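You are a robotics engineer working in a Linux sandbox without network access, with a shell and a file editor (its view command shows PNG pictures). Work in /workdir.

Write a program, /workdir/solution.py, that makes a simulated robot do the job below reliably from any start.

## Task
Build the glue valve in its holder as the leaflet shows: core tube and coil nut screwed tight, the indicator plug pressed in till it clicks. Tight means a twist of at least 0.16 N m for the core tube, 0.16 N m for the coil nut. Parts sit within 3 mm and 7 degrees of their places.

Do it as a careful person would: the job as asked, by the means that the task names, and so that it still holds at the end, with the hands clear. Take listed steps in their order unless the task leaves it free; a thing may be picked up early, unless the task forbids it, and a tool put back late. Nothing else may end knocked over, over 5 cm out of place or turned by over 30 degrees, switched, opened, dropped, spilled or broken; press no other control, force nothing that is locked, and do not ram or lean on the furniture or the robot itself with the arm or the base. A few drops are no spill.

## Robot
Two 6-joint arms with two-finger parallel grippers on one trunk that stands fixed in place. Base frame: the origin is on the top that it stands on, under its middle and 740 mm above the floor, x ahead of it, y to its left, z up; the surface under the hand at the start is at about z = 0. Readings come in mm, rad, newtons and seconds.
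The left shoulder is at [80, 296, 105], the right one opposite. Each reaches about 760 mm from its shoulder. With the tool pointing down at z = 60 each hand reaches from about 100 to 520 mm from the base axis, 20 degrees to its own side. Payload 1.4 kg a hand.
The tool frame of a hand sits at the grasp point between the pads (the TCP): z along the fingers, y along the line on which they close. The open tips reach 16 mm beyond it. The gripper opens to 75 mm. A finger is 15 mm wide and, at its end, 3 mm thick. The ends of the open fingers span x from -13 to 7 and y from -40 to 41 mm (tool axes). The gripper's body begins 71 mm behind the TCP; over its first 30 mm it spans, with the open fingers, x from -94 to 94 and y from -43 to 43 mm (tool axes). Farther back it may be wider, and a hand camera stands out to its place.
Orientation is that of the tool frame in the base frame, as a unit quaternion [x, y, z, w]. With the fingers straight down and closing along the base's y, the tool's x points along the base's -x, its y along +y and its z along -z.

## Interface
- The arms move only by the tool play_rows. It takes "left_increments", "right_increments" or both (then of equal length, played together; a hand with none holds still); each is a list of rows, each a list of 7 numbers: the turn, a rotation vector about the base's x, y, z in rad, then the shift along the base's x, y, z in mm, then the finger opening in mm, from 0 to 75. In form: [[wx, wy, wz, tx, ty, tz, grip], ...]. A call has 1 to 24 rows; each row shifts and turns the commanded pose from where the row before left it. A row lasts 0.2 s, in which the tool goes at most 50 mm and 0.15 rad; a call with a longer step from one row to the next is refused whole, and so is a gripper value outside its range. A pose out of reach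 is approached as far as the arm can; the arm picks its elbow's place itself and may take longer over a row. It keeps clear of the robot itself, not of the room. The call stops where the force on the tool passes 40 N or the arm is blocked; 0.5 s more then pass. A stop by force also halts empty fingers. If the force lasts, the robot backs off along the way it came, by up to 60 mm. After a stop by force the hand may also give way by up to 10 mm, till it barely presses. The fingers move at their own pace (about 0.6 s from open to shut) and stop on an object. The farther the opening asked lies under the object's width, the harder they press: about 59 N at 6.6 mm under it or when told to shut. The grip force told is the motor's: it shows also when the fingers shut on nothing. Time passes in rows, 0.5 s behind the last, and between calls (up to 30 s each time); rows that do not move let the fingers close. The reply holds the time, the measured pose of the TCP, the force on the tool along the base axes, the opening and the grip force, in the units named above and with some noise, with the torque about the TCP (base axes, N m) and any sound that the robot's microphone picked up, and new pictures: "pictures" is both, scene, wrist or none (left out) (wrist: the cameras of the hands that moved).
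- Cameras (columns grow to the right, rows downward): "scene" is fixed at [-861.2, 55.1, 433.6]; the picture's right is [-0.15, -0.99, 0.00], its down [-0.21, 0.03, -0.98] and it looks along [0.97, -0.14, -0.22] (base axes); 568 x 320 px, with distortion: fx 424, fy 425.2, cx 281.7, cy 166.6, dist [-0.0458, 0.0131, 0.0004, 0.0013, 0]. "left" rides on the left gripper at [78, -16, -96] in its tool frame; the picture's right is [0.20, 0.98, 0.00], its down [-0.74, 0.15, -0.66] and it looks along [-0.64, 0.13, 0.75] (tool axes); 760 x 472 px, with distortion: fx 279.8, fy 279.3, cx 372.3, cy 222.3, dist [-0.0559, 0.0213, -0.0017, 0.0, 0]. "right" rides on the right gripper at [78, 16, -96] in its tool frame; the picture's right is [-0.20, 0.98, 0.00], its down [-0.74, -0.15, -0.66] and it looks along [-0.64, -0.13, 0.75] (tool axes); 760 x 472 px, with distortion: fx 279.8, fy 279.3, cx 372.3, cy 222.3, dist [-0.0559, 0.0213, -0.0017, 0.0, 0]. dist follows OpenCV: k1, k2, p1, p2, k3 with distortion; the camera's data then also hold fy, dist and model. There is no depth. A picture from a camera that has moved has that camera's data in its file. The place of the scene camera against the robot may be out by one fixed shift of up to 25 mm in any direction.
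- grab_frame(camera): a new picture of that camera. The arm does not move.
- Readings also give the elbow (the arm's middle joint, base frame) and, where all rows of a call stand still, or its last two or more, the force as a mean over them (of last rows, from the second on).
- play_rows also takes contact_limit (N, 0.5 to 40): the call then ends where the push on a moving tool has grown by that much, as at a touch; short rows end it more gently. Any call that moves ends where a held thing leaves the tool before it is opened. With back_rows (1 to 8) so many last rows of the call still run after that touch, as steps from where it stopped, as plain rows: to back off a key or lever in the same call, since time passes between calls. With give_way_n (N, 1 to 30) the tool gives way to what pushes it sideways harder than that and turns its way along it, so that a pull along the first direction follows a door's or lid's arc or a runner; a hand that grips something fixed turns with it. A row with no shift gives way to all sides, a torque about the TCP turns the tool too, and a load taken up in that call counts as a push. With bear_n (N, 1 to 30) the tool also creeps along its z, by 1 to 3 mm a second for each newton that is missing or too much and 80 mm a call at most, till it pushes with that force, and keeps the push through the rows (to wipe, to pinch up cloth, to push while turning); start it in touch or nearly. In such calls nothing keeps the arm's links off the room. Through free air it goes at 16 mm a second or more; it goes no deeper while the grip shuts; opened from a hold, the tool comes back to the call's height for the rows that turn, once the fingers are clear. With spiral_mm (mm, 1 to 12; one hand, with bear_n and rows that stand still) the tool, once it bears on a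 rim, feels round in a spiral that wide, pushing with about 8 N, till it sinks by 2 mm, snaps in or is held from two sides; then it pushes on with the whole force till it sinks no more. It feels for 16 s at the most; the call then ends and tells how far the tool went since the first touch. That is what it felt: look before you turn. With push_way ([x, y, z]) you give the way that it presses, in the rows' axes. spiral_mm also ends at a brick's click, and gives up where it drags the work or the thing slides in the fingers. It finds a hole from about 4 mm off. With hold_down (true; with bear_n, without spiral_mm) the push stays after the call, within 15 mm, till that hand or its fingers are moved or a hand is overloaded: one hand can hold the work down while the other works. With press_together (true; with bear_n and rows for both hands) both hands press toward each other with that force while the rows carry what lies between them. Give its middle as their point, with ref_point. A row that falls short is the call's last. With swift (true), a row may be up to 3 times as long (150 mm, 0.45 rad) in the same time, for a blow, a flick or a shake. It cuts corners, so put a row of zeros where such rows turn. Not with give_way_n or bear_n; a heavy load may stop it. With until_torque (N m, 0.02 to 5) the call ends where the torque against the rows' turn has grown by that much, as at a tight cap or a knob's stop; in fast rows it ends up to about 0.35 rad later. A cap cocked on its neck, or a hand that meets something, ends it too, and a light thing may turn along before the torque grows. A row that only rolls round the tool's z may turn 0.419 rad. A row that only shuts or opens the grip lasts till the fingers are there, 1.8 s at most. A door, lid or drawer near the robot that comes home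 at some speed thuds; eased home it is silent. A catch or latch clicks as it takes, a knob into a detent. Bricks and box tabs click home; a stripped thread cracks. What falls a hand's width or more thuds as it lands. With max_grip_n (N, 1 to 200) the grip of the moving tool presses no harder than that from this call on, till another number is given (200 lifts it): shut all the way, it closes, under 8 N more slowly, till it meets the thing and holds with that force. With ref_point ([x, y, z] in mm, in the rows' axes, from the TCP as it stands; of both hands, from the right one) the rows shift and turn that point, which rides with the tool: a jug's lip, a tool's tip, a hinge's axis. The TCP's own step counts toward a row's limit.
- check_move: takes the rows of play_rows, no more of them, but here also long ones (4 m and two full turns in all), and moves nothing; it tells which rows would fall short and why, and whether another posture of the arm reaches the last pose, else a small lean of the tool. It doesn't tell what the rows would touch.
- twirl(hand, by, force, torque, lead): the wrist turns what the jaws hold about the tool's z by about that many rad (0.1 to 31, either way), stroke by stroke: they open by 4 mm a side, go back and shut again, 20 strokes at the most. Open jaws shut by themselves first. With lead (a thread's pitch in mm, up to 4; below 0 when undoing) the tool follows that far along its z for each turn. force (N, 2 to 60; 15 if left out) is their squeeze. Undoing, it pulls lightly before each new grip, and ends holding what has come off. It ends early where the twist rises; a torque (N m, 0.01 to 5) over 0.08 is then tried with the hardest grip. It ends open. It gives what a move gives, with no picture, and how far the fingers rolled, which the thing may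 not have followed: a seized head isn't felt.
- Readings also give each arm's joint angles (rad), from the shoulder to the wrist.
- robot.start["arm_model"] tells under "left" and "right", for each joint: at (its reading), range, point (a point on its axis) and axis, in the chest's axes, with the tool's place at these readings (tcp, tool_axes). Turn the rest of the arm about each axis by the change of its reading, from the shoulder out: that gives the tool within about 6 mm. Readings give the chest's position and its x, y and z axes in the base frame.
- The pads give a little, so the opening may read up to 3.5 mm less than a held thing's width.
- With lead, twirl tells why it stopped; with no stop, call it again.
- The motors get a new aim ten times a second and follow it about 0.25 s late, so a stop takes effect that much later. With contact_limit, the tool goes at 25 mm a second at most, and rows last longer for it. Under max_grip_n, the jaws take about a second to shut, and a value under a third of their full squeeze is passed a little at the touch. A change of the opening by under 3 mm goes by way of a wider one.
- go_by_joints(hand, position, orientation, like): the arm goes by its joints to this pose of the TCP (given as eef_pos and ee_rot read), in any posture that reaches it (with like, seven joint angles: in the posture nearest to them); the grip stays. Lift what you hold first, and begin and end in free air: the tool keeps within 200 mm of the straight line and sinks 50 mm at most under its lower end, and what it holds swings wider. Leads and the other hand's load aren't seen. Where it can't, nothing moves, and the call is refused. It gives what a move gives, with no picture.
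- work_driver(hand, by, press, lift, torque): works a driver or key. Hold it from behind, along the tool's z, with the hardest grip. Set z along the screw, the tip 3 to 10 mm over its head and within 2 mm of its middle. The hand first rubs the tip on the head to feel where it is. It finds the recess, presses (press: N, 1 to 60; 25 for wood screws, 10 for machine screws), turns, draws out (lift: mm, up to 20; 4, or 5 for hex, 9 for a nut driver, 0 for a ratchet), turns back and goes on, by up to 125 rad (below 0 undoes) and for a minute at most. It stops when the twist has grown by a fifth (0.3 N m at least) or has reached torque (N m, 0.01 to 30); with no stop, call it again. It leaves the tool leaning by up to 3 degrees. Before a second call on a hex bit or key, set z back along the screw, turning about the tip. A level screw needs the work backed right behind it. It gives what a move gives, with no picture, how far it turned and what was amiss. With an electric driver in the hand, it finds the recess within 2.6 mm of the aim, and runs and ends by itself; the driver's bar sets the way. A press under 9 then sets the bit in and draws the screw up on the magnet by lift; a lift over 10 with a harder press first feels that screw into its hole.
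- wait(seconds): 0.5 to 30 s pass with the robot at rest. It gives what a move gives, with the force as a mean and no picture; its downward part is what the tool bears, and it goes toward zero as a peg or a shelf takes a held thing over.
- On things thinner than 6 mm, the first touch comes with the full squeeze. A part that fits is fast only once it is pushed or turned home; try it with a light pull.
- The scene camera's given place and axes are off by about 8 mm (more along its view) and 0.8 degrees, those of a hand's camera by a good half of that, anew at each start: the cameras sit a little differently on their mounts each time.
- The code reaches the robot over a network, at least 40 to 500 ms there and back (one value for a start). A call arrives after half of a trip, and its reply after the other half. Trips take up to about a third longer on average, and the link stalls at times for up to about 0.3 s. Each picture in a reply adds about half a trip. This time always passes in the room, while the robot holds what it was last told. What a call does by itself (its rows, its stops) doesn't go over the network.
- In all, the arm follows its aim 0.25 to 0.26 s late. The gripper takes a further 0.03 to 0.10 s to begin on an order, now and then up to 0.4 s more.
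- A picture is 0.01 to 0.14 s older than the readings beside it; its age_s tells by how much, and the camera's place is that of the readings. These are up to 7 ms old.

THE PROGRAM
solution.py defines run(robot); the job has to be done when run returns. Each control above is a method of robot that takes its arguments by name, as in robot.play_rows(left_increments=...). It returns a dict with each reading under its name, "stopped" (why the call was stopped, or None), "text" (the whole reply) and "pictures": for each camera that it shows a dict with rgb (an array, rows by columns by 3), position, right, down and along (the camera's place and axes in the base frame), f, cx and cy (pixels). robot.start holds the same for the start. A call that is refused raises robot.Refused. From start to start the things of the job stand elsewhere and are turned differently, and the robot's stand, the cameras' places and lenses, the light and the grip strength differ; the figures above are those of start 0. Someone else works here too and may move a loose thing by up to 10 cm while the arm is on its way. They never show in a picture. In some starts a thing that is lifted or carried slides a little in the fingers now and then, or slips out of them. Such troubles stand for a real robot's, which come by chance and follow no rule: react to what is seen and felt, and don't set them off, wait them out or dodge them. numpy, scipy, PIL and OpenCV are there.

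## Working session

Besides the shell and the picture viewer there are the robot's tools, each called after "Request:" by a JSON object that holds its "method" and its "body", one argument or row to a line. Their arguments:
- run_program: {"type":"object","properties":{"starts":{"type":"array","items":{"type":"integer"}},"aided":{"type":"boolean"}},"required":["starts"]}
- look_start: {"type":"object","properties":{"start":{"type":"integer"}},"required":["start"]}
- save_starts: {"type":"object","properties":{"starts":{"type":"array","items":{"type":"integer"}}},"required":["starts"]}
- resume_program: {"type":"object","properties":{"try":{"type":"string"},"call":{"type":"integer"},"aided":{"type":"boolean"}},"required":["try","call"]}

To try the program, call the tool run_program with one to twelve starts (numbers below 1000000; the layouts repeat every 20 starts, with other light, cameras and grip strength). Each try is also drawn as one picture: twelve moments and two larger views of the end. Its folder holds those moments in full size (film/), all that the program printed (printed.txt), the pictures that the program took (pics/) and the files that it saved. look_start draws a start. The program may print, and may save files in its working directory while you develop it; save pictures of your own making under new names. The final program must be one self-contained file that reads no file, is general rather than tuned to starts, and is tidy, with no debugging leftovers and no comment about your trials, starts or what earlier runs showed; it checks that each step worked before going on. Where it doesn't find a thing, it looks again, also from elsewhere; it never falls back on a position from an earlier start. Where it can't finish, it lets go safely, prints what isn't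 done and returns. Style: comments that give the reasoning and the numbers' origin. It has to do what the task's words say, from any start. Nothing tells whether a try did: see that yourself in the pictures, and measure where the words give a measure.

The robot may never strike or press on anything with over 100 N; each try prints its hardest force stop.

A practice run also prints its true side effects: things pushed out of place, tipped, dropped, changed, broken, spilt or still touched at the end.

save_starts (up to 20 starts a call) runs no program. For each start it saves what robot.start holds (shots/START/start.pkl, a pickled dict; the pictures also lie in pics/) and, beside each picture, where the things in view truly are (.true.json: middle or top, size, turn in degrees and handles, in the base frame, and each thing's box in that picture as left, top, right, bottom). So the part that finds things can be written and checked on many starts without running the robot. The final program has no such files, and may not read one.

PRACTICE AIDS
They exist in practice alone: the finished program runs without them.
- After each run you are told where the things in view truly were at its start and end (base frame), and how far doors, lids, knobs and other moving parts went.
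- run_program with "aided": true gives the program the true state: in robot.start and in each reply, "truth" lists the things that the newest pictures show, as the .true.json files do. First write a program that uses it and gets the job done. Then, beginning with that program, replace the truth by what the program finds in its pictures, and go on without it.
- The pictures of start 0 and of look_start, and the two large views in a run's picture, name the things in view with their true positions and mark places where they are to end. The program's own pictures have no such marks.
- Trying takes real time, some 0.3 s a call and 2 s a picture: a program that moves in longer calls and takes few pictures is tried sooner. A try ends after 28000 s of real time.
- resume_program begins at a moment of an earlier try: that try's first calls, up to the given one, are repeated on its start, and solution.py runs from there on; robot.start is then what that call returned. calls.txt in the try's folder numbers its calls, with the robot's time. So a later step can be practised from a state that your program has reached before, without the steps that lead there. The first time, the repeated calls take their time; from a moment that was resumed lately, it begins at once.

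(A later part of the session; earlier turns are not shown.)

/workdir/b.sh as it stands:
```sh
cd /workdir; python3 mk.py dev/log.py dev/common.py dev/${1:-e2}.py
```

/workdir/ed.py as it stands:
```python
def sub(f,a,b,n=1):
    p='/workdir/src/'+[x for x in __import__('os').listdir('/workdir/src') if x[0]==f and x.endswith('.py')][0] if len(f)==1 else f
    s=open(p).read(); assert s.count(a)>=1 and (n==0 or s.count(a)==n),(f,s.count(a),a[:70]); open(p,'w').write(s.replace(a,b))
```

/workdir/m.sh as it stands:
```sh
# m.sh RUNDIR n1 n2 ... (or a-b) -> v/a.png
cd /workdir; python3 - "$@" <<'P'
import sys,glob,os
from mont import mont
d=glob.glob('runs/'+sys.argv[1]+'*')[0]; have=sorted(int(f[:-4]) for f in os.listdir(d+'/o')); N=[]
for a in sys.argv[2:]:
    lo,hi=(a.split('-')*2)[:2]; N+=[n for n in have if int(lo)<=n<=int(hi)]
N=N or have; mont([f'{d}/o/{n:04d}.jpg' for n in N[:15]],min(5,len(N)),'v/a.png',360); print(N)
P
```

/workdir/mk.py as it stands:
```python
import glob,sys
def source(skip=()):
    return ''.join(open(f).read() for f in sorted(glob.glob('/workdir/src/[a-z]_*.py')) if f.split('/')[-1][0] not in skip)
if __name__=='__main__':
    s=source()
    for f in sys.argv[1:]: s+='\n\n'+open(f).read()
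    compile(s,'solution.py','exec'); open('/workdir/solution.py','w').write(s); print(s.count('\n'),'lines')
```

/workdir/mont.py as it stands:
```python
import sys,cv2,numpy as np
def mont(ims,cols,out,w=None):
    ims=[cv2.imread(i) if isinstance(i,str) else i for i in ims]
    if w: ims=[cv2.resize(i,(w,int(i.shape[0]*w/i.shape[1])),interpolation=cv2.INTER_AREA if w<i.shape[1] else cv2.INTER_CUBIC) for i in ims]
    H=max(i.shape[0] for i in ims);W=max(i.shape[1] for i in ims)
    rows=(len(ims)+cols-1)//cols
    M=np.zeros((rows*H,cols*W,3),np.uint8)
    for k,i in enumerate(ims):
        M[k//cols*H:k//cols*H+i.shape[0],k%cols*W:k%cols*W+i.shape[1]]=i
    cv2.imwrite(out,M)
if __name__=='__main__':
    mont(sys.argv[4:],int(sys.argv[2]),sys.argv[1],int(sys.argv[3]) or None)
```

```bash
cd /workdir; cat src/j_motion.py src/d_view.py; cat dev/log.py dev/common.py dev/e2.py
```

```text
# ---------------------------------------------------------------- moving

# Friction keeps each joint behind its aim: degrees going up and going down, and degrees more for
# each N m that it carries. Measured at the ends of slow moves.
LAG = np.array([[.3, .4, .85, .75, .8, .7], [.3, .45, 1.15, .55, .8, .9]]) * DEG
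LAG_BY_LOAD = np.array([[0, .065, 0, 0, 0, 0], [0, .12, 0, .7, 0, 0]]) * DEG
LEVER = np.array([380, 380, 300, 240, 170, 90.])     # about how many mm of the hand a rad of each joint moves


class Rig:
    """The robot's controls, for arms that stick and trail."""

    def __init__(self, robot):
        self.robot, self.reply, self.world = robot, robot.start, World(robot.start)
        self.snapped, self.recent = False, []
        for arm in self.world.arms.values():
            arm.aim, arm.grip = arm.q, 75.
            arm.kick = np.zeros((2, 6))             # what a pulse needs beyond the lag to start a joint

    def call(self, control, **arguments):
        self.reply = getattr(self.robot, control)(**arguments)
        for arm in self.world.arms.values():
            arm.read(self.reply)
        self.snapped |= any(sound in self.reply['text'].partition('heard')[2][:40] for sound in ('snap', 'click'))

    def play(self, arm, aims, **options):
        """Give the motors these aims, one a row."""
        path = [arm.aim]
        for aim in np.clip(aims, *(arm.links.range + [.006, -.006]).T):
            change = change_to(*arm.links.tool(np.array([aim, path[-1]])))
            n = int(max(norm(change[:3]) / 45, norm(change[3:]) / .14)) + 1     # the limits of a row
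            path += list(np.linspace(path[-1], aim, n + 1)[1:])
        poses = arm.links.tool(np.array(path))
        rows = [[*map(float, np.roll(change_to(b, a), 3)), float(arm.grip)] for a, b in zip(poses, poses[1:])]
        for first in range(0, len(rows), 24):
            self.call('play_rows', **{arm.name + '_increments': rows[first:first + 24]}, **options)
            stopped = self.reply['stopped'] or 'short by' in self.reply['text'] and 'it fell short of its aim'
            if (held := self.held_by(arm)) and arm.opening < 5:
                self.world.lose(held)
                stopped = 'the %s slipped out' % held
            if stopped:
                self.realign(arm)
                raise Trouble('the %s arm stopped: %s' % (arm.name, stopped))
        arm.aim = path[-1]

    def realign(self, arm):
        """Give the present pose as the aim.

        Rows count from the last aim, and their sum drifts from it by 0.01 degrees a call; after
        a stop it is not known at all.
        """
        arm.aim = arm.q
        with contextlib.suppress(self.robot.Refused):
            self.call('go_by_joints', hand=arm.name, position=list(self.reply[arm.name + '_eef_pos']),
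                      orientation=list(self.reply[arm.name + '_ee_rot']), like=list(self.reply[arm.name + '_joint angles']))

    @staticmethod
    def lag(arm, q, way):
        return np.where(way > 0, *LAG + LAG_BY_LOAD * abs(arm.links.weight(q)))

    def follow(self, arm, path):
        """Lead the joints through these postures, each aim ahead by the joint's lag."""
        if arm.links.slack(path).min() < -2:
            raise Trouble('a move leaves the reach of the %s arm' % arm.name)
        path = np.vstack([arm.q, path])
        aims, way, mark = [], np.zeros(6), path[0]
        for q in path[1:]:
            clear = abs(q - mark) > .1 * DEG
            way, mark = np.where(clear, np.sign(q - mark), way), np.where(clear, q, mark)
            aims.append(q + way * self.lag(arm, q, way))
        aims = [aim if abs(arm.links.angles(arm.links.tool(aim)) - aim).max() < .01 else q for aim, q in zip(aims, path[1:])]
        self.play(arm, aims + aims[-1:])

    def pulse(self, arm, wanted):
        """Move joints by fractions of a degree.

        A joint that is pulled steadily breaks loose with a jump of 0.3 degrees. A short pull
        that is taken back moves it by about 0.7 of what lies beyond a threshold; the
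        thresholds are learnt from what each pulse did.
        """
        before, way = arm.q, np.sign(wanted)
        side = (way < 0).astype(int), np.arange(6)
        beyond = np.minimum(abs(wanted) / .7, abs(wanted) + .15 * DEG)
        size = 1.05 * self.lag(arm, before, way) + arm.kick[side] + beyond
        self.play(arm, [before + way * size] * 2 + [before + wanted])
        done = (arm.q - before) * way
        short = abs(wanted) - done + np.where(done < .04 * DEG, .06 * DEG, 0)
        arm.kick[side] = np.clip(arm.kick[side] + abs(way) * np.clip(.8 * short, -.25 * DEG, .25 * DEG), -.5 * DEG, .7 * DEG)

    def settle(self, arm, goal, point=None, mm=.3, degrees=.6, height=.8, tries=12):
        """Bring the tool to a pose. `point` (tool frame) is what has to be right to `mm` sideways."""
        point = pose(np.zeros(3) if point is None else point)
        scale = 1 / np.r_[mm, mm, height, np.full(3, degrees * DEG)]
        subsets = np.array(list(itertools.product((0, 1), repeat=6)))
        for k in range(tries + 1):
            T = arm.T
            miss = change_to(goal @ point, T @ point) * scale
            if max(norm(miss[:2]), abs(miss[2]), norm(miss[3:])) < 1:
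                return True
            if k == tries:
                return False
            # Each joint that moves adds an error of its own (0.06 degrees at best), so move as few as will do.
            J = scale[:, None] * (carry(T[:3, :3] @ point[:3, 3]) @ arm.links.jacobian(arm.q))
            A = J * subsets[:, None, :]
            steps = np.linalg.solve(A.transpose(0, 2, 1) @ A + np.eye(6), (miss @ A)[..., None])[..., 0]
            scatter = norm(J.T) * .055 * DEG * subsets
            self.pulse(arm, steps[(norm(miss - steps @ J.T) ** 2 + norm(scatter) ** 2).argmin()])

    def line(self, arm, goal, step=8.):
        """Go straight to a pose, `step` mm a row."""
        T = arm.T
        change = change_to(goal, T)
        n = int(max(norm(change[:3]) / step, norm(change[3:]) * 200 / step)) + 1
        self.follow(arm, arm.angles(np.array([nudge(T, change * k / n) for k in range(1, n + 1)])))

    def held_by(self, arm):
        return next((name for name, carrier in self.world.carrier.items() if carrier is arm), None)

    def room(self, arm, q):
        """For postures: the distance from all known things, and the height above the bench.

        More than 550 mm to the side the bench is not surveyed, and counts as 70 mm higher.
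        """
        held = self.held_by(arm)
        balls = hand_balls(arm.opening)
        if held:
            balls = np.vstack([balls, moved_balls(self.world.belief.value[held], part_points(held))])
        balls = np.concatenate([moved_balls(arm.tool(q), balls), link_balls(arm, q)[:, 3:]], 1)
        gap = np.minimum(gap_to(self.world.placed(but=[held]), balls), self.gap_to_other_arm(arm, balls))
        return np.c_[gap, height_of(balls - (abs(balls[..., 1:2]) > 550) * [0, 0, 70, 0])]

    def gap_to_other_arm(self, arm, balls):
        """Less 70 mm: at up to that distance the robot's own guard stops the arms."""
        other, = set(self.world.arms.values()) - {arm}
        theirs = np.vstack([moved_balls(other.T, hand_balls(other.opening)[::3]), moved_balls(other.T, PALM), link_balls(other, other.q)])
        mine = balls[:, (balls[0, :, 3] > 10) | (np.arange(balls.shape[1]) % 5 == 0), None]
        return (norm(mine[..., :3] - theirs[:, :3]) - mine[..., 3] - theirs[:, 3]).min((1, 2)) - 70

    def route(self, arm, goal):
        """Postures from here to `goal` that keep 20 mm from things and 75 mm above the bench.

        The height clears any loose part, wherever someone may have put it. Both margins
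        shrink toward the ends. Detours lift the hand by leaning the shoulder back.
        """
        ends = np.array([arm.q, goal])
        at_ends, chance = self.room(arm, ends), np.random.default_rng(0)
        lifts = [(a, b) for a in (0, 8, 16, 28) for b in (0, 8, 16, 28)]
        detours = [ends - np.outer(lift, [0, DEG, 0, 0, 0, 0]) for lift in sorted(lifts, key=sum)]
        detours += [ends + chance.normal([0, -.4, 0, 0, 0, 0], [.2, .5, .3, .4, .2, .5], (2, 6)) * k / 150 for k in range(20, 220)]
        for via in detours:
            corners = [ends[0], *via, ends[1]]
            path = np.vstack([np.linspace(a, b, int(norm((b - a) * LEVER) / 12) + 2)[1:] for a, b in zip(corners, corners[1:])])
            if arm.links.slack(via).min() < min(2, arm.links.slack(ends).min()):
                continue
            from_ends = norm(arm.tool(path)[:, None, :3, 3] - arm.tool(ends)[:, :3, 3])
            needed = np.minimum([20, 75], (at_ends - 1 + from_ends[..., None] * [.1, .4]).min(1))
            if (self.room(arm, path) > needed).all():
                return corners
        raise Trouble('no free way for the %s arm' % arm.name)

    def travel(self, arm, goal):
        """Go to a posture through free air, slowly near both ends."""
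        corners = np.array(self.route(arm, goal))
        arm.kick *= .6
        marks = np.r_[0, np.cumsum(norm(np.diff(corners, axis=0) * LEVER) + 1e-6)]
        steps, s = list(marks[1:]), 0
        while (s := s + min(42, 8 + .6 * min(s, marks[-1] - s))) < marks[-1] - 3:
            if abs(marks - s).min() > 4:
                steps.append(s)
        steps = np.unique(np.round(steps, 3))
        self.follow(arm, np.array([np.interp(steps, marks, joint) for joint in corners.T]).T)
        self.realign(arm)

    def fingers(self, arm, opening, force=200):
        arm.grip = opening
        self.play(arm, [arm.aim], max_grip_n=force)

    def picture(self, arm):
        self.play(arm, [arm.aim], pictures='wrist')
        return self.reply['pictures'][arm.name]

    def look(self, arm):
        """Take a picture and correct the poses of all that it shows."""
        shot = Shot(self.picture(arm), arm)
        self.world.track(shot)
        self.recent = [shot]
        return shot


# ---------------------------------------------------------------- pictures

class View:
    """A picture without lens distortion, and the pose T of its camera."""

    def __init__(self, picture, T):
        self.T = T
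        self.K = np.array([[picture['f'], 0, picture['cx']],
                           [0, picture.get('fy', picture['f']), picture['cy']], [0, 0, 1]])
        self.size = np.array(picture['rgb'].shape[1::-1])
        maps = cv2.initUndistortRectifyMap(self.K, np.array(picture.get('dist', np.zeros(5)), float), None,
                                           self.K, tuple(map(int, self.size)), cv2.CV_32FC1)
        self.rgb = cv2.remap(picture['rgb'], *maps, cv2.INTER_CUBIC, borderMode=cv2.BORDER_REPLICATE)
        lab = cv2.cvtColor(self.rgb.astype(np.float32) / 255, cv2.COLOR_RGB2Lab)
        self.lab = cv2.GaussianBlur(lab, (0, 0), .6)
        # Edge directions as doubled angles, so that both sides of a line agree; a step
        # of 3 Lab units a pixel, a little above the grain, counts half.
        gx, gy = (cv2.Sobel(self.lab, cv2.CV_32F, *d) / 8 for d in ((1, 0), (0, 1)))
        xx, xy, yy = (gx * gx).sum(2), (gx * gy).sum(2), (gy * gy).sum(2)
        self.grain = cv2.GaussianBlur(np.dstack([xx - yy, 2 * xy]) / (xx + yy + 9)[..., None], (0, 0), 1)

    @property
    def eye(self):
        return self.T[:3, 3]

    def pixels(self, points):
        c = (points - self.eye) @ self.T[:3, :3]
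        return c[..., :2] / np.maximum(c[..., 2:], 1) * self.K.diagonal()[:2] + self.K[:2, 2]

    def rays(self, uv):
        flat = (np.asarray(uv, float) - self.K[:2, 2]) / self.K.diagonal()[:2]
        return unit(np.concatenate([flat, np.ones_like(flat[..., :1])], -1)) @ self.T[:3, :3].T

    def coarse_cast(self, placed):
        """The paints of (model, pose) pairs as a picture, cast for every third pixel."""
        uv = np.mgrid[1:self.size[0] + 2:3, 1:self.size[1] + 2:3].T
        paint = cast(placed, self.eye, self.rays(uv).reshape(-1, 3))[1].reshape(uv.shape[:2])
        return paint.repeat(3, 0).repeat(3, 1)[:self.size[1], :self.size[0]]

    def at_height(self, uv, z):
        d = self.rays(uv)
        return self.eye + d * (z - self.eye[2]) / np.minimum(d[..., 2:], -1e-3)

    def shows(self, points, hiding=()):
        uv = self.pixels(points)
        ok = ((uv > 3) & (uv < self.size - 4)).all(1)
        sight = points[ok] - self.eye
        ok[ok] = first_hit(hiding, self.eye, unit(sight)) > norm(sight) - .4
        return ok

    def outline(self, model, T, hiding=(), spacing=3.):
        """Visible edge points of a model, their pixels, and the normals of the edges there."""
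        gap = spacing * norm(self.eye - T[:3, 3]) / self.K[0, 0]
        points, ways = map(np.vstack, zip(*(solid.edges(apply(inv(T), self.eye), gap) for solid in model)))
        points, ways = apply(T, points), ways @ T[:3, :3].T
        ok = self.shows(points, [(model, T), *hiding])
        uv = self.pixels(points[ok])
        along = unit(self.pixels(points[ok] + .1 * ways[ok]) - uv)
        return points[ok], uv, along[:, ::-1] * [-1, 1]

    def nearest_edges(self, uv, normals, reach):
        """Offset (pixels) and weight (0 to 1) of the best edge along each normal."""
        steps = np.arange(-reach - 1, reach + 1.01, .5)
        at = uv[:, None] + steps[:, None] * normals[:, None]
        along = normals[:, None, ::-1] * [1, -1]
        colour = sum(sample(self.lab, at + k * along) for k in (-1, 0, 1)) / 3
        slope = norm(colour[:, 2:] - colour[:, :-2])
        before, here, after = slope[:, :-2], slope[:, 1:-1], slope[:, 2:]
        peak = (here >= before) & (here > after)
        offset = steps[2:-2] + .25 * (before - after) / np.minimum(before - 2 * here + after, -1e-6)
        merit = np.where(peak, here / (here + 4) * np.exp(-.5 * (offset / (.6 * reach)) ** 2), 0)
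        best = np.arange(len(uv)), merit.argmax(1)
        return offset[best] * peak[best], peak[best] * here[best] ** 2 / (here[best] ** 2 + 9)

    def sensitivity(self, points, normals, origin):
        """Pixels along the normals for each change of a pose at `origin`."""
        c = (points - self.eye) @ self.T[:3, :3]
        m = normals * self.K.diagonal()[:2]
        g = np.c_[m, -(m * c[:, :2]).sum(1) / c[:, 2]] / c[:, 2:] @ self.T[:3, :3].T
        return np.c_[g, np.cross(points - origin, g)]

    def slide(self, model, T, cov, hiding):
        """Shift a model, as far as `cov` (3 x 3) allows, till it lies on edges. Gives a score and the pose."""
        points, uv, n = self.outline(model, T, hiding, 4.)
        if len(uv) < 8:
            return -1, T
        middle = points.mean(0)
        A = self.sensitivity(np.array([middle, middle]), np.eye(2), middle)[:, :3]
        S = A @ cov @ A.T + .3 * np.eye(2)
        shifts = np.mgrid[-45:46, -45:46].reshape(2, -1).T
        doubt = (shifts @ inv(S) * shifts).sum(1)
        shifts, doubt = shifts[doubt < 11], doubt[doubt < 11]
        grain = sample(self.grain, uv + shifts[:, None])
        score = (grain[..., 0] * (n[:, 0] ** 2 - n[:, 1] ** 2) + grain[..., 1] * 2 * n.prod(1)).mean(1) - doubt / 200
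        return score.max(), pose(cov @ A.T @ inv(S) @ shifts[score.argmax()]) @ T

    def search(self, model, T, cov, hiding):
        """The same for each step of the turn that is least known; a step moves the model's ends by 3 pixels."""
        corners = corners_of(model)
        middle = carry(T[:3, :3] @ corners.mean(0))[:3]
        across = np.eye(3) - np.outer(T[:3, 2], T[:3, 2]) * all(isinstance(solid, Lathe) for solid in model)
        variances, axes = np.linalg.eigh(across @ cov[3:, 3:] @ across)
        sd = np.sqrt(variances[-1]) + 1e-9
        step = 3 * norm(T[:3, 3] - self.eye) / self.K[0, 0] / (np.ptp(corners, axis=0).max() / 2) / sd
        steps = step * np.arange(-int(2.5 / step), int(2.5 / step) + 1)
        way = cov[:, 3:] @ axes[:, -1] / sd * (len(steps) > 1)
        left = middle @ (cov - np.outer(way, way)) @ middle.T
        tried = [(*self.slide(model, nudge(T, k * way), left, hiding), k) for k in steps]
        return max(tried, key=lambda one: one[0] - one[2] ** 2 / 200)[1]


def sample(image, uv):
    uv = uv.astype(np.float32)
    return cv2.remap(image, uv[..., 0], uv[..., 1], cv2.INTER_LINEAR, borderMode=cv2.BORDER_REPLICATE)


def label_at(labels, uv):
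    uv = uv.clip(-9, 9999).astype(np.float32)
    return cv2.remap(labels, uv[..., 0], uv[..., 1], cv2.INTER_NEAREST, borderValue=HIDDEN)


class Fit:
    """A model laid on the edges of a picture, near a pose that is known to `cov`.

    quality is the share of its edges that were found. info and pull are the picture's own
    part of the normal equations for the change from the expected pose.
    """

    def __init__(self, view, model, expected, cov, hiding):
        self.T = view.search(model, expected, cov, hiding)
        self.quality, self.count, self.surprise = 0, 0, 0
        prior = inv(cov + spread(.01, .01))
        for reach in 5, 3.5, 2.5, 1.5, 1.5:         # pixels
            points, uv, normals = view.outline(model, self.T, hiding)
            if len(uv) < 8:
                self.quality = 0
                return
            offset, weight = view.nearest_edges(uv, normals, reach)
            A = view.sensitivity(points, normals, self.T[:3, 3])
            so_far, step = change_to(self.T, expected), np.zeros(6)
            for _ in range(5):
                miss = offset - A @ step
                weighted = A.T * weight / (1 + (miss / (.35 * reach)) ** 2) ** 2
                self.info = weighted @ A
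                step = np.linalg.solve(self.info + prior, weighted @ offset - prior @ so_far)
            self.T = nudge(self.T, step)
        change = change_to(self.T, expected)
        self.pull = (self.info + prior) @ change
        self.surprise = np.sqrt(change @ prior @ change)
        self.quality, self.count = np.mean(weight * np.exp(-.5 * (miss / .6) ** 2)), len(uv)
import pickle, time, os, traceback, sys
np.set_printoptions(suppress=True,precision=2,linewidth=170); cv2.setNumThreads(1)
_tr=open('trace.txt','w',buffering=1); _print=print
def trace(*a): _print(*a,file=_tr)
def print(*a): _print('@%d'%(len(RB[0].log)-1+RB[0].base),*a); trace('***',*a)
RB=[None]
class Logged:
    def __init__(s,robot): RB[0]=s; s._r=robot; s.start=robot.start; s.Refused=robot.Refused; s.log=[dict(call='start',args={},rep=robot.start,h=None,tag=None)]; s.t0=time.time(); s.c0=time.process_time(); s.truth={}; s.base=0
    def __getattr__(s,k):
        def f(**a):
            assert len(s.log)<LIMIT[0],'call limit'; rep=getattr(s._r,k)(**a); lite=dict(rep)
            lite['pictures']={h:{**p,'rgb':cv2.imencode('.jpg',p['rgb'],[1,97,cv2.IMWRITE_JPEG_SAMPLING_FACTOR,0x111111])[1]} for h,p in rep.get('pictures',{}).items()}
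            s.log.append(dict(call=k,args=a,rep=lite,h=a.get('camera'),tag=TAG[0]))
            for t in rep.get('truth') or []: s.truth[SHORT.get(t['name'],t['name'])]=t
            if rep['stopped'] or 'short' in rep['text'] or 'hear' in rep['text']: print('!',k,rep['stopped'],[l[:160] for l in rep['text'].split('\n') if 'short' in l or 'hear' in l])
            return rep
        return f
    def save(s): pickle.dump(s.log,open('log.pkl','wb')); print('real',round(time.time()-s.t0),'cpu',round(time.process_time()-s.c0),'sim',s.log[-1]['rep']['time_s'])
TAG=['']; LIMIT=[2500]
SHORT={'valve body':'body','brass nozzle':'nozzle','armature needle':'needle','return spring':'spring','core tube':'tube','round coil':'coil','coil nut':'nut','indicator plug':'plug','valve parts block':'rack'}
MMD=np.array([1,1,1,DEG,DEG,DEG])
import sys
def truth_pose(t):
    n=SHORT.get(t['name'],t['name']); c=np.array(t['centre']); R=turn(Z,t['yaw']+180*(n=='coil')); off={'body':7.3,'coil':13.5}.get(n,0)
    if t['tilt']>45: return pose(c)@R@turn(X,90)@pose((0,0,-t['size'][2]/2))
    return pose(c)@R@pose((-off,0,-t['size'][2]/2))
def draw(view,things,hiding=(),pad=14,size=400,text=None,gamma=.75,centre=None,mm=45):
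    U=[view.outline(m,T,[t for j,t in enumerate(things) if j!=i]+list(hiding),3.5)[1] for i,(m,T) in enumerate(things)]
    c=view.pixels(centre).clip(-500,1500); r=int(mm*280/norm(centre-view.eye)); k=size/(2*r); lo=c.astype(int)-r
    M=np.array([[k,0,(.5-lo[0])*k-.5],[0,k,(.5-lo[1])*k-.5]])
    im=cv2.warpAffine(np.ascontiguousarray(view.rgb[:,:,::-1]),M,(size,size),flags=cv2.INTER_CUBIC); im=(255*(im/255.)**gamma).astype(np.uint8)
    for uu,c in zip(U,[(0,255,0),(255,0,255),(0,255,255),(255,255,0),(0,0,255)]*4):
        for p in (uu-lo+.5)*k-.5:
            if 0<=min(p) and max(p)<size: cv2.circle(im,(int(round(p[0]*4)),int(round(p[1]*4))),3,c,-1,cv2.LINE_AA,2)
    im=cv2.rotate(im,cv2.ROTATE_180)
    if text: cv2.putText(im,str(text),(3,15),0,.5,(0,0,0),3); cv2.putText(im,str(text),(3,15),0,.5,(255,255,255),1)
    return im
def now(g): return len(g.robot.log)-1+g.robot.base
def show(g,shot,name,text=''):
    W=g.world; n=now(g); os.makedirs('o',exist_ok=True)
    if name not in W.carrier:
        trace(n,text,'(no %s)'%name)
        if name in W.lost: cv2.imwrite(f'o/{n:04d}.jpg',draw(shot,W.placed(),W.hiding(shot)[:2],centre=W.lost[name][:3,3],text=f'{n} {shot.arm.name[0]} lost {name} {text}'))
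        return
    c=apply(W.at(name),corners_of(MODELS[name]).mean(0))
    cv2.imwrite(f'o/{n:04d}.jpg',draw(shot,W.placed(),W.hiding(shot)[:2],centre=c,text=f'{n} {shot.arm.name[0]} {name} {text}'))
    T,G=W.frame(name); st=STEPS.get(name); t=g.robot.truth.get(name); fresh=any(SHORT.get(x['name'])==name for x in g.reply.get('truth') or []); rel=''; mate=None
    if st:
        p=apply(T,st.nose*Z); M,GM=W.frame(st.mate); m=apply(M,st.mouth); d=(p-m)@W.at('holder')[:3,:3]
        if norm(d[:2])<40: mate=st.mate; rel=f'xy {d[:2]} depth {-d[2]:.1f} sd {np.sqrt(W.belief.cov((carry(p-T[:3,3])@G-carry(p-M[:3,3])@GM)[:3]).diagonal())}'
    trace(n,shot.arm.name[0],text,name,' '.join(f'{k[:3]}={v.quality:.2f}/{v.surprise:.1f}' for k,v in shot.seen.items() if k in(name,'holder',mate)),'|',rel,f'z {T[2,3]:.1f} tilt {angle_between(T[:3,2],Z):.1f}',*(('| true',[int(x) for x in t['centre']],'foot',int(t['foot_top_z'][0]),'tilt',t['tilt'],'yaw',int(t['yaw'])) if fresh else ()))
    g.robot.log[-1]['world']=(dict(W.belief.value),{k:v and v.name for k,v in W.carrier.items()},shot.T,shot.own_hand[1],text,name)
_look=Rig.look
def look(g,arm,*a,**k):
    shot=_look(g,arm,*a,**k); f=sys._getframe(1)
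    while f.f_code.co_name in('look','<lambda>','<listcomp>','<genexpr>'): f=f.f_back
    show(g,shot,TAG[0] or 'holder',f.f_code.co_name); return shot
Rig.look=look
def checkpoint(g,tag):
    n=now(g); W=g.world
    if not os.path.exists('shots.pkl'): pickle.dump([(x.arm.name,x.stance,dict(rgb=x.rgb,f=x.K[0,0],fy=x.K[1,1],cx=x.K[0,2],cy=x.K[1,2])) for x in W.shots],open('shots.pkl','wb'))
    pickle.dump((n,W.belief.value,W.belief.P,{k:v and v.name for k,v in W.carrier.items()},{h:{k:v for k,v in a.__dict__.items() if k not in('belief','links')} for h,a in W.arms.items()},{k:v for k,v in W.__dict__.items() if k not in('belief','arms','carrier','shots')}),open(f'ck_{tag}.pkl','wb'))
    trace('CHECKPOINT',tag,n)
def restore(R,path):
    d=os.path.dirname(path); n,value,P,car,arms,rest=pickle.load(open(path,'rb')); st=R.start; R.start=pickle.load(open(d+'/first.pkl','rb'))
    if hasattr(R,'log'): pickle.dump(R.start,open('first.pkl','wb'))
    g=Job(R); R.start=st; R.base=n; W=g.world; g.reply=st; g.fixed={x for x in('tube','nut','plug') if PARTS.index(x)<(PARTS+('check',)).index(path.split('ck_')[1][:-4])}
    W.belief.value.update(value); W.belief.P=P; W.carrier={k:v and W.arms[v] for k,v in car.items()}; W.__dict__.update(rest)
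    for h,(q,play),p in pickle.load(open(d+'/shots.pkl','rb')): a=W.arms[h]; a.q,a.play,a.opening=q,play,75; W.shots.append(Shot(p,a))
    for h,x in arms.items(): W.arms[h].__dict__.update(x)
    return g
_assemble=Job.assemble
def assemble(g,name):
    TAG[0]=name; checkpoint(g,name); _assemble(g,name); t=g.robot.truth.get(name)
    trace('*** ok',name,now(g),*((t['foot_top_z'][0],t['tilt']) if t else ()))
Job.assemble=assemble
_plan=Planner.plan
def plan(p,*a):
    m=_plan(p,*a); G=m.grasp.tool; T=p.world.at(p.name)
    (trace if m.spot is None else print)('plan',p.name,round(m.cost,1),m.arm.name,'lean',np.copysign(angle_between(G[:3,2],-Z),-G[2,0]).round(),'at',T[:3,3].round(),None if m.spot is None else m.spot[:3,3].round()); return m
Planner.plan=plan
_best=Finder.best
def best(f):
    b=_best(f); t=RB[0].truth.get(f.name); trace('find',f.name,len(f.shots),b and (round(b.merit,2),b.views,apply(b.T,f.middle).round(),b.T[2,2].round(1)),t and (t['centre'],t['tilt'])); return b
Finder.best=best
_lookout=Hands.lookout
def lookout(g,points,*a):
    sh=_lookout(g,points,*a); trace('lookout',points.mean(0).round(),sh and (sh.arm.name,sh.eye.round())); return sh
Hands.lookout=lookout
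_pulse=Rig.pulse
def pulse(g,arm,wanted):
    q,aim,kick=arm.q.copy(),arm.aim.copy(),arm.kick.copy(); _pulse(g,arm,wanted); g.robot.log[-1]['pulse']=(arm.name,q,aim,kick,wanted,arm.q.copy(),arm.aim.copy())
Rig.pulse=pulse
_play=Rig.play
def play(g,arm,aims,**k):
    q,aim=arm.q.copy(),arm.aim.copy(); r=_play(g,arm,aims,**k); g.robot.log[-1]['play']=(arm.name,q,aim,np.array(aims),arm.q.copy(),g.held_by(arm),sys._getframe(1).f_code.co_name); return r
Rig.play=play
_stroke=Builder.stroke
def stroke(g,arm,name,poses):
    R=[]
    try:
        for r in _stroke(g,arm,name,poses): R.append(r); yield r
    finally: trace('stroke',now(g),arm.name[0],np.round(R,2),arm.opening,g.reply[arm.name+'_grasp_force'])
Builder.stroke=stroke
_check=Job.check
def check(g):
    checkpoint(g,'check'); _check(g); trace('final',*[(n,round(g.depth(n),1),round((g.yaw(n)+90)%180-90,1)) for n in('body','coil','nut','plug')])
    print(*['%s %d/%d/%d'%(n[:3],t['foot_top_z'][0],t['tilt'],t['yaw']) for n in PARTS if (t:=g.robot.truth.get(n))])
Job.check=check
_run=run
def run(robot):
    R=Logged(robot); pickle.dump(R.start,open('first.pkl','wb'))
    try: _run(R)
    except Exception: print(traceback.format_exc()[-900:])
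    R.save()
```

```bash
cd /workdir; python3 - <<'P'
from ed import sub
sub('m', """        for depth in np.arange(step.seat, max(step.seat - 28, -3), -2.5):
""", """        # From a depth of 13 mm on, the nozzle is down in the body and shows only as brass in the collar's bore.
        deepest = 9 if name == 'nozzle' else step.seat
        for depth in np.arange(deepest, max(deepest - 28, -3), -2.5):
""")
sub('m', """        if name == 'nozzle' and merit < .45:        # down in the body, it shows only as brass in the collar's bore
""", """        if name == 'nozzle' and merit < .45:
""")
P
./b.sh; grep -v "^stroke" runs/033_start4/trace.txt | awk '/CHECKPOINT nozzle/{f=1} /CHECKPOINT needle/{f=0} f' | cut -c1-230 | head -70
```

```text
2131 lines
CHECKPOINT nozzle 128
plan nozzle 11.8 right lean 45.0 at [495.  16.  -0.] None
134 r expect nozzle noz=0.69/1.4 |  z -0.0 tilt 0.0 | true [496, 24, 17] foot 0 tilt 0 yaw 125
137 r expect nozzle noz=0.45/1.2 |  z -0.0 tilt 0.0 | true [496, 24, 17] foot 0 tilt 0 yaw 125
*** nozzle: the plug is not seen where it was
find plug 1 None ([436.0, 67.0, 39.0], 0)
145 lookout (no nozzle)
lookout [438.  62.  10.] ('left', array([406.,   3., 186.]))
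find plug 2 (np.float64(0.52), np.int64(1), array([438.,  62.,  38.]), np.float64(1.0)) ([436.0, 67.0, 39.0], 0)
150 lookout (no nozzle)
lookout [438.  62.  38.] ('left', array([309., 187., 101.]))
find plug 3 (np.float64(0.45), np.int64(1), array([436.,  61.,  38.]), np.float64(1.0)) ([436.0, 67.0, 39.0], 0)
154 lookout (no nozzle)
lookout [436.  61.  38.] ('left', array([309., 186., 103.]))
find plug 4 (np.float64(0.38), np.int64(1), array([436.,  61.,  38.]), np.float64(1.0)) ([436.0, 67.0, 39.0], 0)
158 lookout (no nozzle)
lookout [468.  62.  10.] ('left', array([434., 194., 211.]))
find plug 5 (np.float64(1.0), np.int64(2), array([437.,  61.,  38.]), np.float64(1.0)) ([436.0, 67.0, 39.0], 0)
find nozzle 1 (np.float64(0.78), np.int64(1), array([495.,  19.,  17.]), np.float64(1.0)) ([496.0, 24.0, 17.0], 0)
162 lookout (no nozzle)
lookout [496.  19.  23.] ('left', array([278., -39., 104.]))
find nozzle 2 (np.float64(0.76), np.int64(1), array([495.,  19.,  17.]), np.float64(1.0)) ([496.0, 24.0, 17.0], 0)
166 lookout (no nozzle)
lookout [495.  20.  23.] ('left', array([277., -41., 106.]))
find nozzle 3 (np.float64(0.75), np.int64(1), array([495.,  19.,  17.]), np.float64(1.0)) ([496.0, 24.0, 17.0], 0)
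170 lookout (no nozzle)
lookout [466.  14.  10.] ('left', array([466., 147., 212.]))
find nozzle 4 (np.float64(1.53), np.int64(2), array([495.,  17.,  17.]), np.float64(1.0)) ([496.0, 24.0, 17.0], 0)
plan nozzle 12.5 left lean 45.0 at [496.  18.  -0.] None
174 l expect nozzle noz=0.72/0.9 |  z -0.0 tilt 0.0 | true [496, 24, 17] foot 0 tilt 0 yaw 125
177 l expect nozzle noz=0.44/2.1 |  z -0.1 tilt 0.0 | true [496, 24, 17] foot 0 tilt 0 yaw 125
*** nozzle: the plug is not seen where it was
find plug 1 None ([436.0, 67.0, 39.0], 0)
182 lookout (no nozzle)
lookout [437.  62.  10.] ('left', array([334.,  33., 171.]))
find plug 2 (np.float64(0.23), np.int64(1), array([438.,  62.,  38.]), np.float64(1.0)) ([436.0, 67.0, 39.0], 0)
187 lookout (no nozzle)
lookout [438.  62.  38.] ('left', array([392., 233., 103.]))
find plug 3 (np.float64(0.16), np.int64(1), array([438.,  62.,  38.]), np.float64(1.0)) ([436.0, 67.0, 39.0], 0)
191 lookout (no nozzle)
lookout [439.  62.  38.] ('left', array([392., 234., 103.]))
find plug 4 (np.float64(0.08), np.int64(1), array([438.,  63.,  38.]), np.float64(1.0)) ([436.0, 67.0, 39.0], 0)
195 lookout (no nozzle)
lookout [437.  92.  10.] ('left', array([466., 196., 169.]))
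find plug 5 (np.float64(0.52), np.int64(2), array([437.,  60.,  38.]), np.float64(1.0)) ([436.0, 67.0, 39.0], 0)
find spring 1 (np.float64(0.62), np.int64(1), array([435., 106.,  33.]), np.float64(1.0)) ([433.0, 111.0, 33.0], 0)
199 lookout (no nozzle)
lookout [435. 106.  38.] ('left', array([264., 152., 103.]))
find spring 2 (np.float64(0.69), np.int64(1), array([435., 106.,  33.]), np.float64(1.0)) ([433.0, 111.0, 33.0], 0)
203 lookout (no nozzle)
lookout [435. 106.  38.] ('left', array([263., 152., 102.]))
find spring 3 (np.float64(0.72), np.int64(1), array([435., 106.,  33.]), np.float64(1.0)) ([433.0, 111.0, 33.0], 0)
207 lookout (no nozzle)
lookout [435. 106.  10.] ('left', array([461., 206., 168.]))
find spring 4 (np.float64(1.31), np.int64(2), array([435., 106.,  33.]), np.float64(1.0)) ([433.0, 111.0, 33.0], 0)
find nozzle 1 (np.float64(0.31), np.int64(1), array([496.,  20.,  17.]), np.float64(1.0)) ([496.0, 24.0, 17.0], 0)
211 lookout (no nozzle)
lookout [496.  20.  23.] ('left', array([360.,  20., 157.]))
find nozzle 2 (np.float64(0.54), np.int64(2), array([497.,  19.,  17.]), np.float64(1.0)) ([496.0, 24.0, 17.0], 0)
plan nozzle 13.1 right lean 45.0 at [496.  18.  -0.] None
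217 r expect nozzle noz=0.69/1.3 |  z -0.0 tilt 0.0 | true [496, 24, 17] foot 0 tilt 0 yaw 125
220 r expect nozzle hol=0.92/1.3 noz=0.56/1.3 |  z -0.0 tilt 0.0 | true [496, 24, 17] foot 0 tilt 0 yaw 125
*** nozzle: the plug is not seen where it was
find plug 1 None ([436.0, 67.0, 39.0], 0)
227 lookout (no nozzle)
lookout [437.  62.  10.] ('left', array([337.,  34., 167.]))
find plug 2 (np.float64(0.26), np.int64(1), array([438.,  62.,  38.]), np.float64(1.0)) ([436.0, 67.0, 39.0], 0)
232 lookout (no nozzle)
lookout [438.  62.  38.] ('left', array([392., 233., 101.]))
find plug 3 (np.float64(0.16), np.int64(1), array([438.,  62.,  38.]), np.float64(1.0)) ([436.0, 67.0, 39.0], 0)
```

```bash
cd /workdir; grep -E "stroke|\*\*\*|CHECK|plan|final|insert" runs/033_start4/trace.txt | cut -c1-200
```

```text
CHECKPOINT body 48
plan body 6.1 left lean 15.0 at [425. 281.  -0.] None
87 l insert body hol=0.66/1.6 bod=0.55/0.4 | xy [-0.02  1.02] depth 0.5 sd [0.17 0.34 0.26] z 35.3 tilt 8.2 | true [374, -75, 55] foot 33 tilt 9 yaw -90
122 l insert body hol=0.64/1.6 bod=0.52/0.6 | xy [ 0.71 -0.86] depth 7.3 sd [0.15 0.28 0.22] z 28.4 tilt 8.3 | true [376, -76, 48] foot 26 tilt 7 yaw -90
124 l insert body hol=0.68/1.8 bod=0.56/0.5 | xy [ 0.11 -0.27] depth 9.5 sd [0.14 0.26 0.24] z 26.3 tilt 0.6 | true [375, -77, 45] foot 27 tilt 0 yaw -90
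*** ok body 128 26.0 0
CHECKPOINT nozzle 128
plan nozzle 11.8 right lean 45.0 at [495.  16.  -0.] None
*** nozzle: the plug is not seen where it was
plan nozzle 12.5 left lean 45.0 at [496.  18.  -0.] None
*** nozzle: the plug is not seen where it was
plan nozzle 13.1 right lean 45.0 at [496.  18.  -0.] None
*** nozzle: the plug is not seen where it was
plan nozzle 14.1 left lean 45.0 at [495.  19.  -0.] None
*** nozzle: the plug is not seen where it was
plan nozzle 14.2 right lean -15.0 at [495.  18.  -0.] None
326 r insert nozzle hol=0.66/1.5 bod=0.59/0.9 noz=0.89/0.8 | xy [-0.27  0.09] depth 1.1 sd [0.18 0.27 0.46] z 38.3 tilt 0.9 | true [375, -70, 54] foot 37 tilt 1 yaw 155
357 r insert nozzle hol=0.66/1.2 bod=0.62/1.1 noz=0.90/0.5 | xy [ 0.09 -0.34] depth 3.0 sd [0.21 0.23 0.42] z 36.4 tilt 1.6 | true [375, -70, 55] foot 37 tilt 1 yaw 165
*** ok nozzle 361 14.0 0
CHECKPOINT needle 361
plan needle 9.5 left lean -52.0 at [283. -71.   6.] None
395 l insert needle hol=0.71/0.7 nee=0.47/0.3 bod=0.70/0.5 | xy [-0.03 -0.38] depth 3.8 sd [0.25 0.19 0.56] z 41.5 tilt 1.0 | true [375, -70, 67] foot 43 tilt 1 yaw 110
397 l insert needle hol=0.70/0.6 nee=0.47/0.3 bod=0.72/0.8 | xy [ 0.07 -0.36] depth 3.4 sd [0.25 0.19 0.56] z 41.9 tilt 0.7 | true [375, -70, 67] foot 43 tilt 1 yaw 109
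*** ok needle 401 38.0 2
CHECKPOINT spring 401
plan spring 6.9 left lean -15.0 at [435. 106.  23.] None
432 l insert spring hol=0.66/0.9 spr=0.64/0.4 nee=0.54/0.2 | xy [0.01 0.64] depth 6.0 sd [0.4  0.27 0.83] z 79.1 tilt 0.6 | true [374, -71, 87] foot 78 tilt 1 yaw 29
plan spring 3.8 right lean 8.0 at [373. -76.  79.] None
474 r insert spring hol=0.66/0.9 nee=0.56/0.8 spr=0.57/0.1 | xy [ 0.14 -0.18] depth 6.8 sd [0.66 0.31 0.71] z 78.2 tilt 1.3 | true [375, -71, 87] foot 78 tilt 1 yaw 35
*** ok spring 478 78.0 2
CHECKPOINT tube 478
plan tube 4.1 right lean 8.0 at [158.  74.   0.] None
520 r insert tube hol=0.60/1.4 tub=0.56/0.7 bod=0.51/0.6 | xy [ 0.69 -0.46] depth -16.5 sd [0.34 0.3  0.38] z 76.9 tilt 1.5 | true [375, -70, 111] foot 78 tilt 2 yaw -78
534 r insert tube hol=0.63/0.9 tub=0.53/0.6 bod=0.50/1.4 | xy [-0.23 -0.12] depth 6.3 sd [0.26 0.21 0.32] z 54.1 tilt 1.0 | true [375, -70, 88] foot 55 tilt 1 yaw -78
stroke 566 r [ 0.01 -0.02  0.    0.05  0.01  0.06  0.05  0.    0.01  0.03  0.02  0.    0.01] 34.4 0.1
stroke 586 r [0.08 0.07 0.08 0.03 0.   0.05 0.04 0.06 0.06 0.06 0.05 0.07 0.03] 17.0 59.4
stroke 608 r [0.09 0.05 0.06 0.07 0.07 0.04 0.03 0.05 0.1  0.06 0.07 0.07 0.07] 17.0 58.8
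stroke 629 r [0.11 0.05 0.05 0.06 0.08 0.07 0.05 0.07 0.07 0.04 0.08 0.03 0.09] 17.2 58.8
stroke 649 r [0.09 0.05 0.07 0.07 0.03 0.06 0.06 0.04 0.03 0.08 0.09 0.06 0.09] 17.2 58.6
stroke 667 r [0.04 0.09 0.06 0.05 0.06 0.09 0.14 0.34 0.4 ] 17.2 59.7
*** The tube is tight: 0.34 N m.
*** ok tube 671 52.0 0
CHECKPOINT coil 671
plan coil 3.9 right lean -22.0 at [ 251. -202.   -0.] None
754 r insert coil hol=0.71/1.2 coi=0.60/0.4 tub=0.53/0.5 | xy [0.6  0.08] depth 6.8 sd [0.19 0.2  0.37] z 94.8 tilt 1.2 | true [375, -57, 113] foot 94 tilt 1 yaw -91
756 r insert coil hol=0.72/0.6 coi=0.58/0.7 tub=0.51/0.2 | xy [0.27 0.01] depth 35.5 sd [0.19 0.2  0.38] z 66.1 tilt 0.4 | true [375, -57, 85] foot 66 tilt 1 yaw -90
plan coil 4.9 right lean 15.0 at [373. -75.  68.] None
797 r insert coil hol=0.55/1.3 coi=0.58/0.7 tub=0.41/0.4 | xy [ 0.1 -0.3] depth 10.4 sd [0.32 0.41 0.53] z 91.1 tilt 2.2 | true [375, -56, 109] foot 89 tilt 3 yaw -91
799 r insert coil hol=0.56/0.5 coi=0.58/0.6 tub=0.55/0.5 | xy [ 0.44 -0.25] depth 35.8 sd [0.3  0.41 0.41] z 65.8 tilt 0.3 | true [375, -57, 84] foot 66 tilt 1 yaw -91
*** ok coil 803 66.0 0
CHECKPOINT nut 803
plan nut 6.4 right lean -15.0 at [453.   2.  -2.] None
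*** ! play_rows stopped in row 9 (right hand): the held thing left the tool; the commanded pose is now the measured one []
*** ! go_by_joints stopped (right hand): the held thing left the tool; the commanded pose is now the measured one []
*** nut: the right arm stopped: the nut slipped out
plan nut 7.4 right lean 15.0 at [451.   1.  -3.] None
879 r insert nut hol=0.65/1.0 nut=0.65/1.1 tub=0.51/0.8 | xy [-0.65  0.06] depth 6.9 sd [0.34 0.2  0.35] z 109.7 tilt 1.0 | true [374, -69, 119] foot 110 tilt 1 yaw 88
stroke 907 r [0.04 0.03 0.04 0.05 0.03 0.02 0.05 0.   0.02 0.01 0.01] 41.8 0.1
stroke 924 r [0.08 0.1  0.   0.04 0.04 0.05 0.06 0.08 0.03 0.04 0.04] 24.4 41.2
stroke 943 r [0.07 0.07 0.04 0.03 0.06 0.09 0.01 0.08 0.03 0.05 0.03] 24.6 41.5
stroke 965 r [0.09 0.04 0.05 0.05 0.03 0.07 0.07 0.04 0.05 0.07 0.05] 24.8 41.2
stroke 984 r [0.05 0.05 0.04 0.04 0.07 0.04 0.04 0.03 0.05 0.05 0.05] 24.6 40.8
stroke 1005 r [0.06 0.07 0.05 0.05 0.05 0.   0.07 0.05 0.06 0.07 0.05] 24.6 41.7
stroke 1025 r [0.06 0.08 0.07 0.05 0.04 0.05 0.07 0.05 0.08 0.08 0.01] 24.4 41.2
stroke 1045 r [0.04 0.06 0.05 0.09 0.04 0.02 0.07 0.02 0.03 0.03 0.08] 24.6 41.7
stroke 1066 r [0.07 0.06 0.07 0.08 0.03 0.05 0.04 0.05 0.03 0.04 0.06] 24.8 41.2
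stroke 1086 r [0.11 0.04 0.05 0.07 0.06 0.05 0.09 0.05 0.03 0.05 0.08] 24.6 41.6
stroke 1105 r [0.06 0.05 0.05 0.04 0.01 0.08 0.04 0.01 0.05 0.05 0.03] 24.6 41.0
stroke 1128 r [0.07 0.03 0.05 0.06 0.07 0.06 0.02 0.03 0.12 0.35 0.43] 24.8 42.7
*** The nut is tight: 0.38 N m.
*** ok nut 1132 103.0 0
CHECKPOINT plug 1132
plan plug 6.6 left lean 23.0 at [437.  62.  21.] None
1168 l insert plug hol=0.73/1.0 plu=0.51/1.1 coi=0.62/0.4 | xy [0.07 0.09] depth 4.5 sd [0.18 0.37 0.26] z 86.9 tilt 0.6 | true [376, -37, 104] foot 87 tilt 1 yaw -92
*** ! play_rows None ['heard: snap']
*** ok plug 1174 83.0 0
CHECKPOINT check 1174
*** The valve is built.
final ('body', np.float64(10.8), np.float64(0.2)) ('coil', np.float64(35.9), np.float64(-1.9)) ('nut', np.float64(14.4), np.float64(14.6)) ('plug', np.float64(8.0), np.float64(0.1))
*** bod 26/0/-91 noz 14/0/163 nee 38/1/107 spr 78/1/33 tub 52/0/-80 coi 66/0/-92 nut 103/0/87 plu 83/0/-92
*** real 2885 cpu 139 sim 2102.7
```

```bash
cd /workdir; grep -E "^(43[0-9]|44[0-9]|47[0-9]|75[0-9]|76[0-9]|79[0-9]|80[0-9]) " runs/033_start4/trace.txt | cut -c1-220; ./m.sh 033_start4 134-137 174-177 432-445 756-770; cat rp.py lib.py
```

```text
430 l hover spring hol=0.68/1.0 spr=0.64/0.6 nee=0.54/0.4 | xy [ 0.46 -0.23] depth -3.5 sd [0.45 0.34 0.85] z 88.5 tilt 0.6 | true [374, -72, 96] foot 87 tilt 1 yaw 29
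432 l insert spring hol=0.66/0.9 spr=0.64/0.4 nee=0.54/0.2 | xy [0.01 0.64] depth 6.0 sd [0.4  0.27 0.83] z 79.1 tilt 0.6 | true [374, -71, 87] foot 78 tilt 1 yaw 29
436 bring (no spring)
443 r expect spring hol=0.70/0.4 nee=0.51/0.5 spr=0.66/1.2 | xy [ 1.12 -1.66] depth 6.2 sd [0.92 0.44 0.93] z 78.7 tilt 1.7 | true [374, -72, 87] foot 78 tilt 2 yaw 29
446 r expect spring hol=0.69/0.8 nee=0.53/0.6 spr=0.55/0.4 | xy [ 1.05 -1.53] depth 6.3 sd [0.87 0.38 0.88] z 78.7 tilt 1.6 | true [374, -72, 87] foot 78 tilt 2 yaw 29
471 r hover spring hol=0.66/0.2 spr=0.54/0.2 nee=0.51/0.8 | xy [-0.17  0.25] depth -3.6 sd [0.71 0.36 0.72] z 88.5 tilt 0.5 | true [376, -71, 97] foot 88 tilt 1 yaw 35
472 l hover spring hol=0.65/0.8 nee=0.67/0.3 | xy [-0.17  0.25] depth -3.6 sd [0.71 0.38 0.73] z 88.5 tilt 0.5 | true [376, -71, 97] foot 88 tilt 1 yaw 35
474 r insert spring hol=0.66/0.9 nee=0.56/0.8 spr=0.57/0.1 | xy [ 0.14 -0.18] depth 6.8 sd [0.66 0.31 0.71] z 78.2 tilt 1.3 | true [375, -71, 87] foot 78 tilt 1 yaw 35
478 bring (no spring)
751 r hover coil hol=0.77/1.0 coi=0.59/0.6 tub=0.69/0.4 | xy [1.28 0.72] depth -2.7 sd [0.23 0.24 0.46] z 104.2 tilt 0.7 | true [375, -58, 123] foot 104 tilt 1 yaw -91
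752 l hover coil hol=0.68/0.3 tub=0.65/0.5 coi=0.61/1.1 | xy [1.41 0.6 ] depth -2.7 sd [0.25 0.24 0.31] z 104.3 tilt 0.7 | true [375, -58, 123] foot 104 tilt 1 yaw -91
754 r insert coil hol=0.71/1.2 coi=0.60/0.4 tub=0.53/0.5 | xy [0.6  0.08] depth 6.8 sd [0.19 0.2  0.37] z 94.8 tilt 1.2 | true [375, -57, 113] foot 94 tilt 1 yaw -91
756 r insert coil hol=0.72/0.6 coi=0.58/0.7 tub=0.51/0.2 | xy [0.27 0.01] depth 35.5 sd [0.19 0.2  0.38] z 66.1 tilt 0.4 | true [375, -57, 85] foot 66 tilt 1 yaw -90
760 bring (no coil)
767 r expect coil hol=0.54/1.0 tub=0.60/0.5 coi=0.62/1.9 | xy [ 1.17 -0.75] depth 35.0 sd [0.51 0.61 0.74] z 66.6 tilt 0.1 | true [375, -57, 84] foot 66 tilt 0 yaw -90
795 r hover coil hol=0.56/0.7 coi=0.56/0.9 tub=0.51/0.5 | xy [-0.16  0.21] depth -3.1 sd [0.35 0.45 0.57] z 104.7 tilt 0.2 | true [375, -56, 123] foot 105 tilt 1 yaw -91
797 r insert coil hol=0.55/1.3 coi=0.58/0.7 tub=0.41/0.4 | xy [ 0.1 -0.3] depth 10.4 sd [0.32 0.41 0.53] z 91.1 tilt 2.2 | true [375, -56, 109] foot 89 tilt 3 yaw -91
799 r insert coil hol=0.56/0.5 coi=0.58/0.6 tub=0.55/0.5 | xy [ 0.44 -0.25] depth 35.8 sd [0.3  0.41 0.41] z 65.8 tilt 0.3 | true [375, -57, 84] foot 66 tilt 1 yaw -91
803 bring (no coil)
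808 r expect nut hol=0.64/1.1 nut=0.64/0.4 |  z -2.0 tilt 0.1 | true [453, 8, 8] foot 0 tilt 0 yaw 152
[134, 137, 174, 177, 432, 436, 443, 756, 760, 767, 770]
from lib import *
import os
SHORT={'valve body':'body','brass nozzle':'nozzle','armature needle':'needle','return spring':'spring','core tube':'tube','round coil':'coil','coil nut':'nut','indicator plug':'plug','valve parts block':'rack'}
def truth_pose(t):
    n=SHORT.get(t['name'],t['name']); c=np.array(t['centre']); R=turn(Z,t['yaw']+180*(n=='coil')); off={'body':7.3,'coil':13.5}.get(n,0)
    if t['tilt']>45: return pose(c)@R@turn(X,t['tilt'])@pose((0,0,-t['size'][2]/2))
    return pose(c)@R@pose((-off,0,-t['size'][2]/2))
def shots_of(s):
    L=survey(s); W=World(L[0]['rep']); shots=[]; P={h:[] for h in HANDS}; TR={}
    for e in L:
        for t in e['rep'].get('truth') or []: TR.setdefault(SHORT.get(t['name'],t['name']),t)
    for e in L[1:]:
        r=e['rep']
        if 'left_eef_pos' not in r: continue
        for a in W.arms.values(): a.read(r)
        for h,p in r.get('pictures',{}).items():
            if h in HANDS and W.arms[h].opening>70 and len(P[h])<6: P[h].append(p); shots.append(Shot(p,W.arms[h]))
    for h in HANDS: W.learn_camera(W.arms[h],P[h])
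    return W,shots,TR
if __name__=='__main__':
    W,shots,TR=shots_of(int(sys.argv[1])); mont([cv2.rotate(sh.rgb[:,:,::-1],cv2.ROTATE_180) for sh in shots],3,'v/a.png'); print(len(shots)); print({k:(t['centre'],t['tilt']) for k,t in TR.items()})
import mk,pickle,glob,time,sys,json
from mont import mont
_s=mk.source(); open('/workdir/v/_all.py','w').write(_s)
exec(compile(_s,'/workdir/v/_all.py','exec'))
np.set_printoptions(suppress=True,precision=2,linewidth=170)
def load(n,s="*"): return pickle.load(open(glob.glob(f'/workdir/runs/{n:03d}_start{s}/log.pkl')[0],'rb'))
def survey(s): return load(8 if s<10 else 9,s)
def draw(view,things,hiding=(),pad=14,size=420,text=None,gamma=.75):
    U=[view.outline(m,T,[t for j,t in enumerate(things) if j!=i]+list(hiding),2.5)[1] for i,(m,T) in enumerate(things)]
    u=np.vstack(U)
    if not len(u): u=np.array([[0,0],view.size])
    c=(u.min(0)+u.max(0))/2; r=int((u.max(0)-u.min(0)).max()/2+pad); k=size/(2*r); lo=c.astype(int)-r
    M=np.array([[k,0,(.5-lo[0])*k-.5],[0,k,(.5-lo[1])*k-.5]])
    im=cv2.warpAffine(np.ascontiguousarray(view.rgb[:,:,::-1]),M,(size,size),flags=cv2.INTER_CUBIC); im=(255*(im/255.)**gamma).astype(np.uint8)
    for uu,c in zip(U,[(0,255,0),(255,0,255),(0,255,255),(255,255,0),(0,0,255)]*4):
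        for p in (uu-lo+.5)*k-.5: cv2.circle(im,(int(round(p[0]*4)),int(round(p[1]*4))),3,c,-1,cv2.LINE_AA,2)
    im=cv2.rotate(im,cv2.ROTATE_180)
    if text: cv2.putText(im,str(text),(3,15),0,.5,(0,0,0),3); cv2.putText(im,str(text),(3,15),0,.5,(255,255,255),1)
    return im
```

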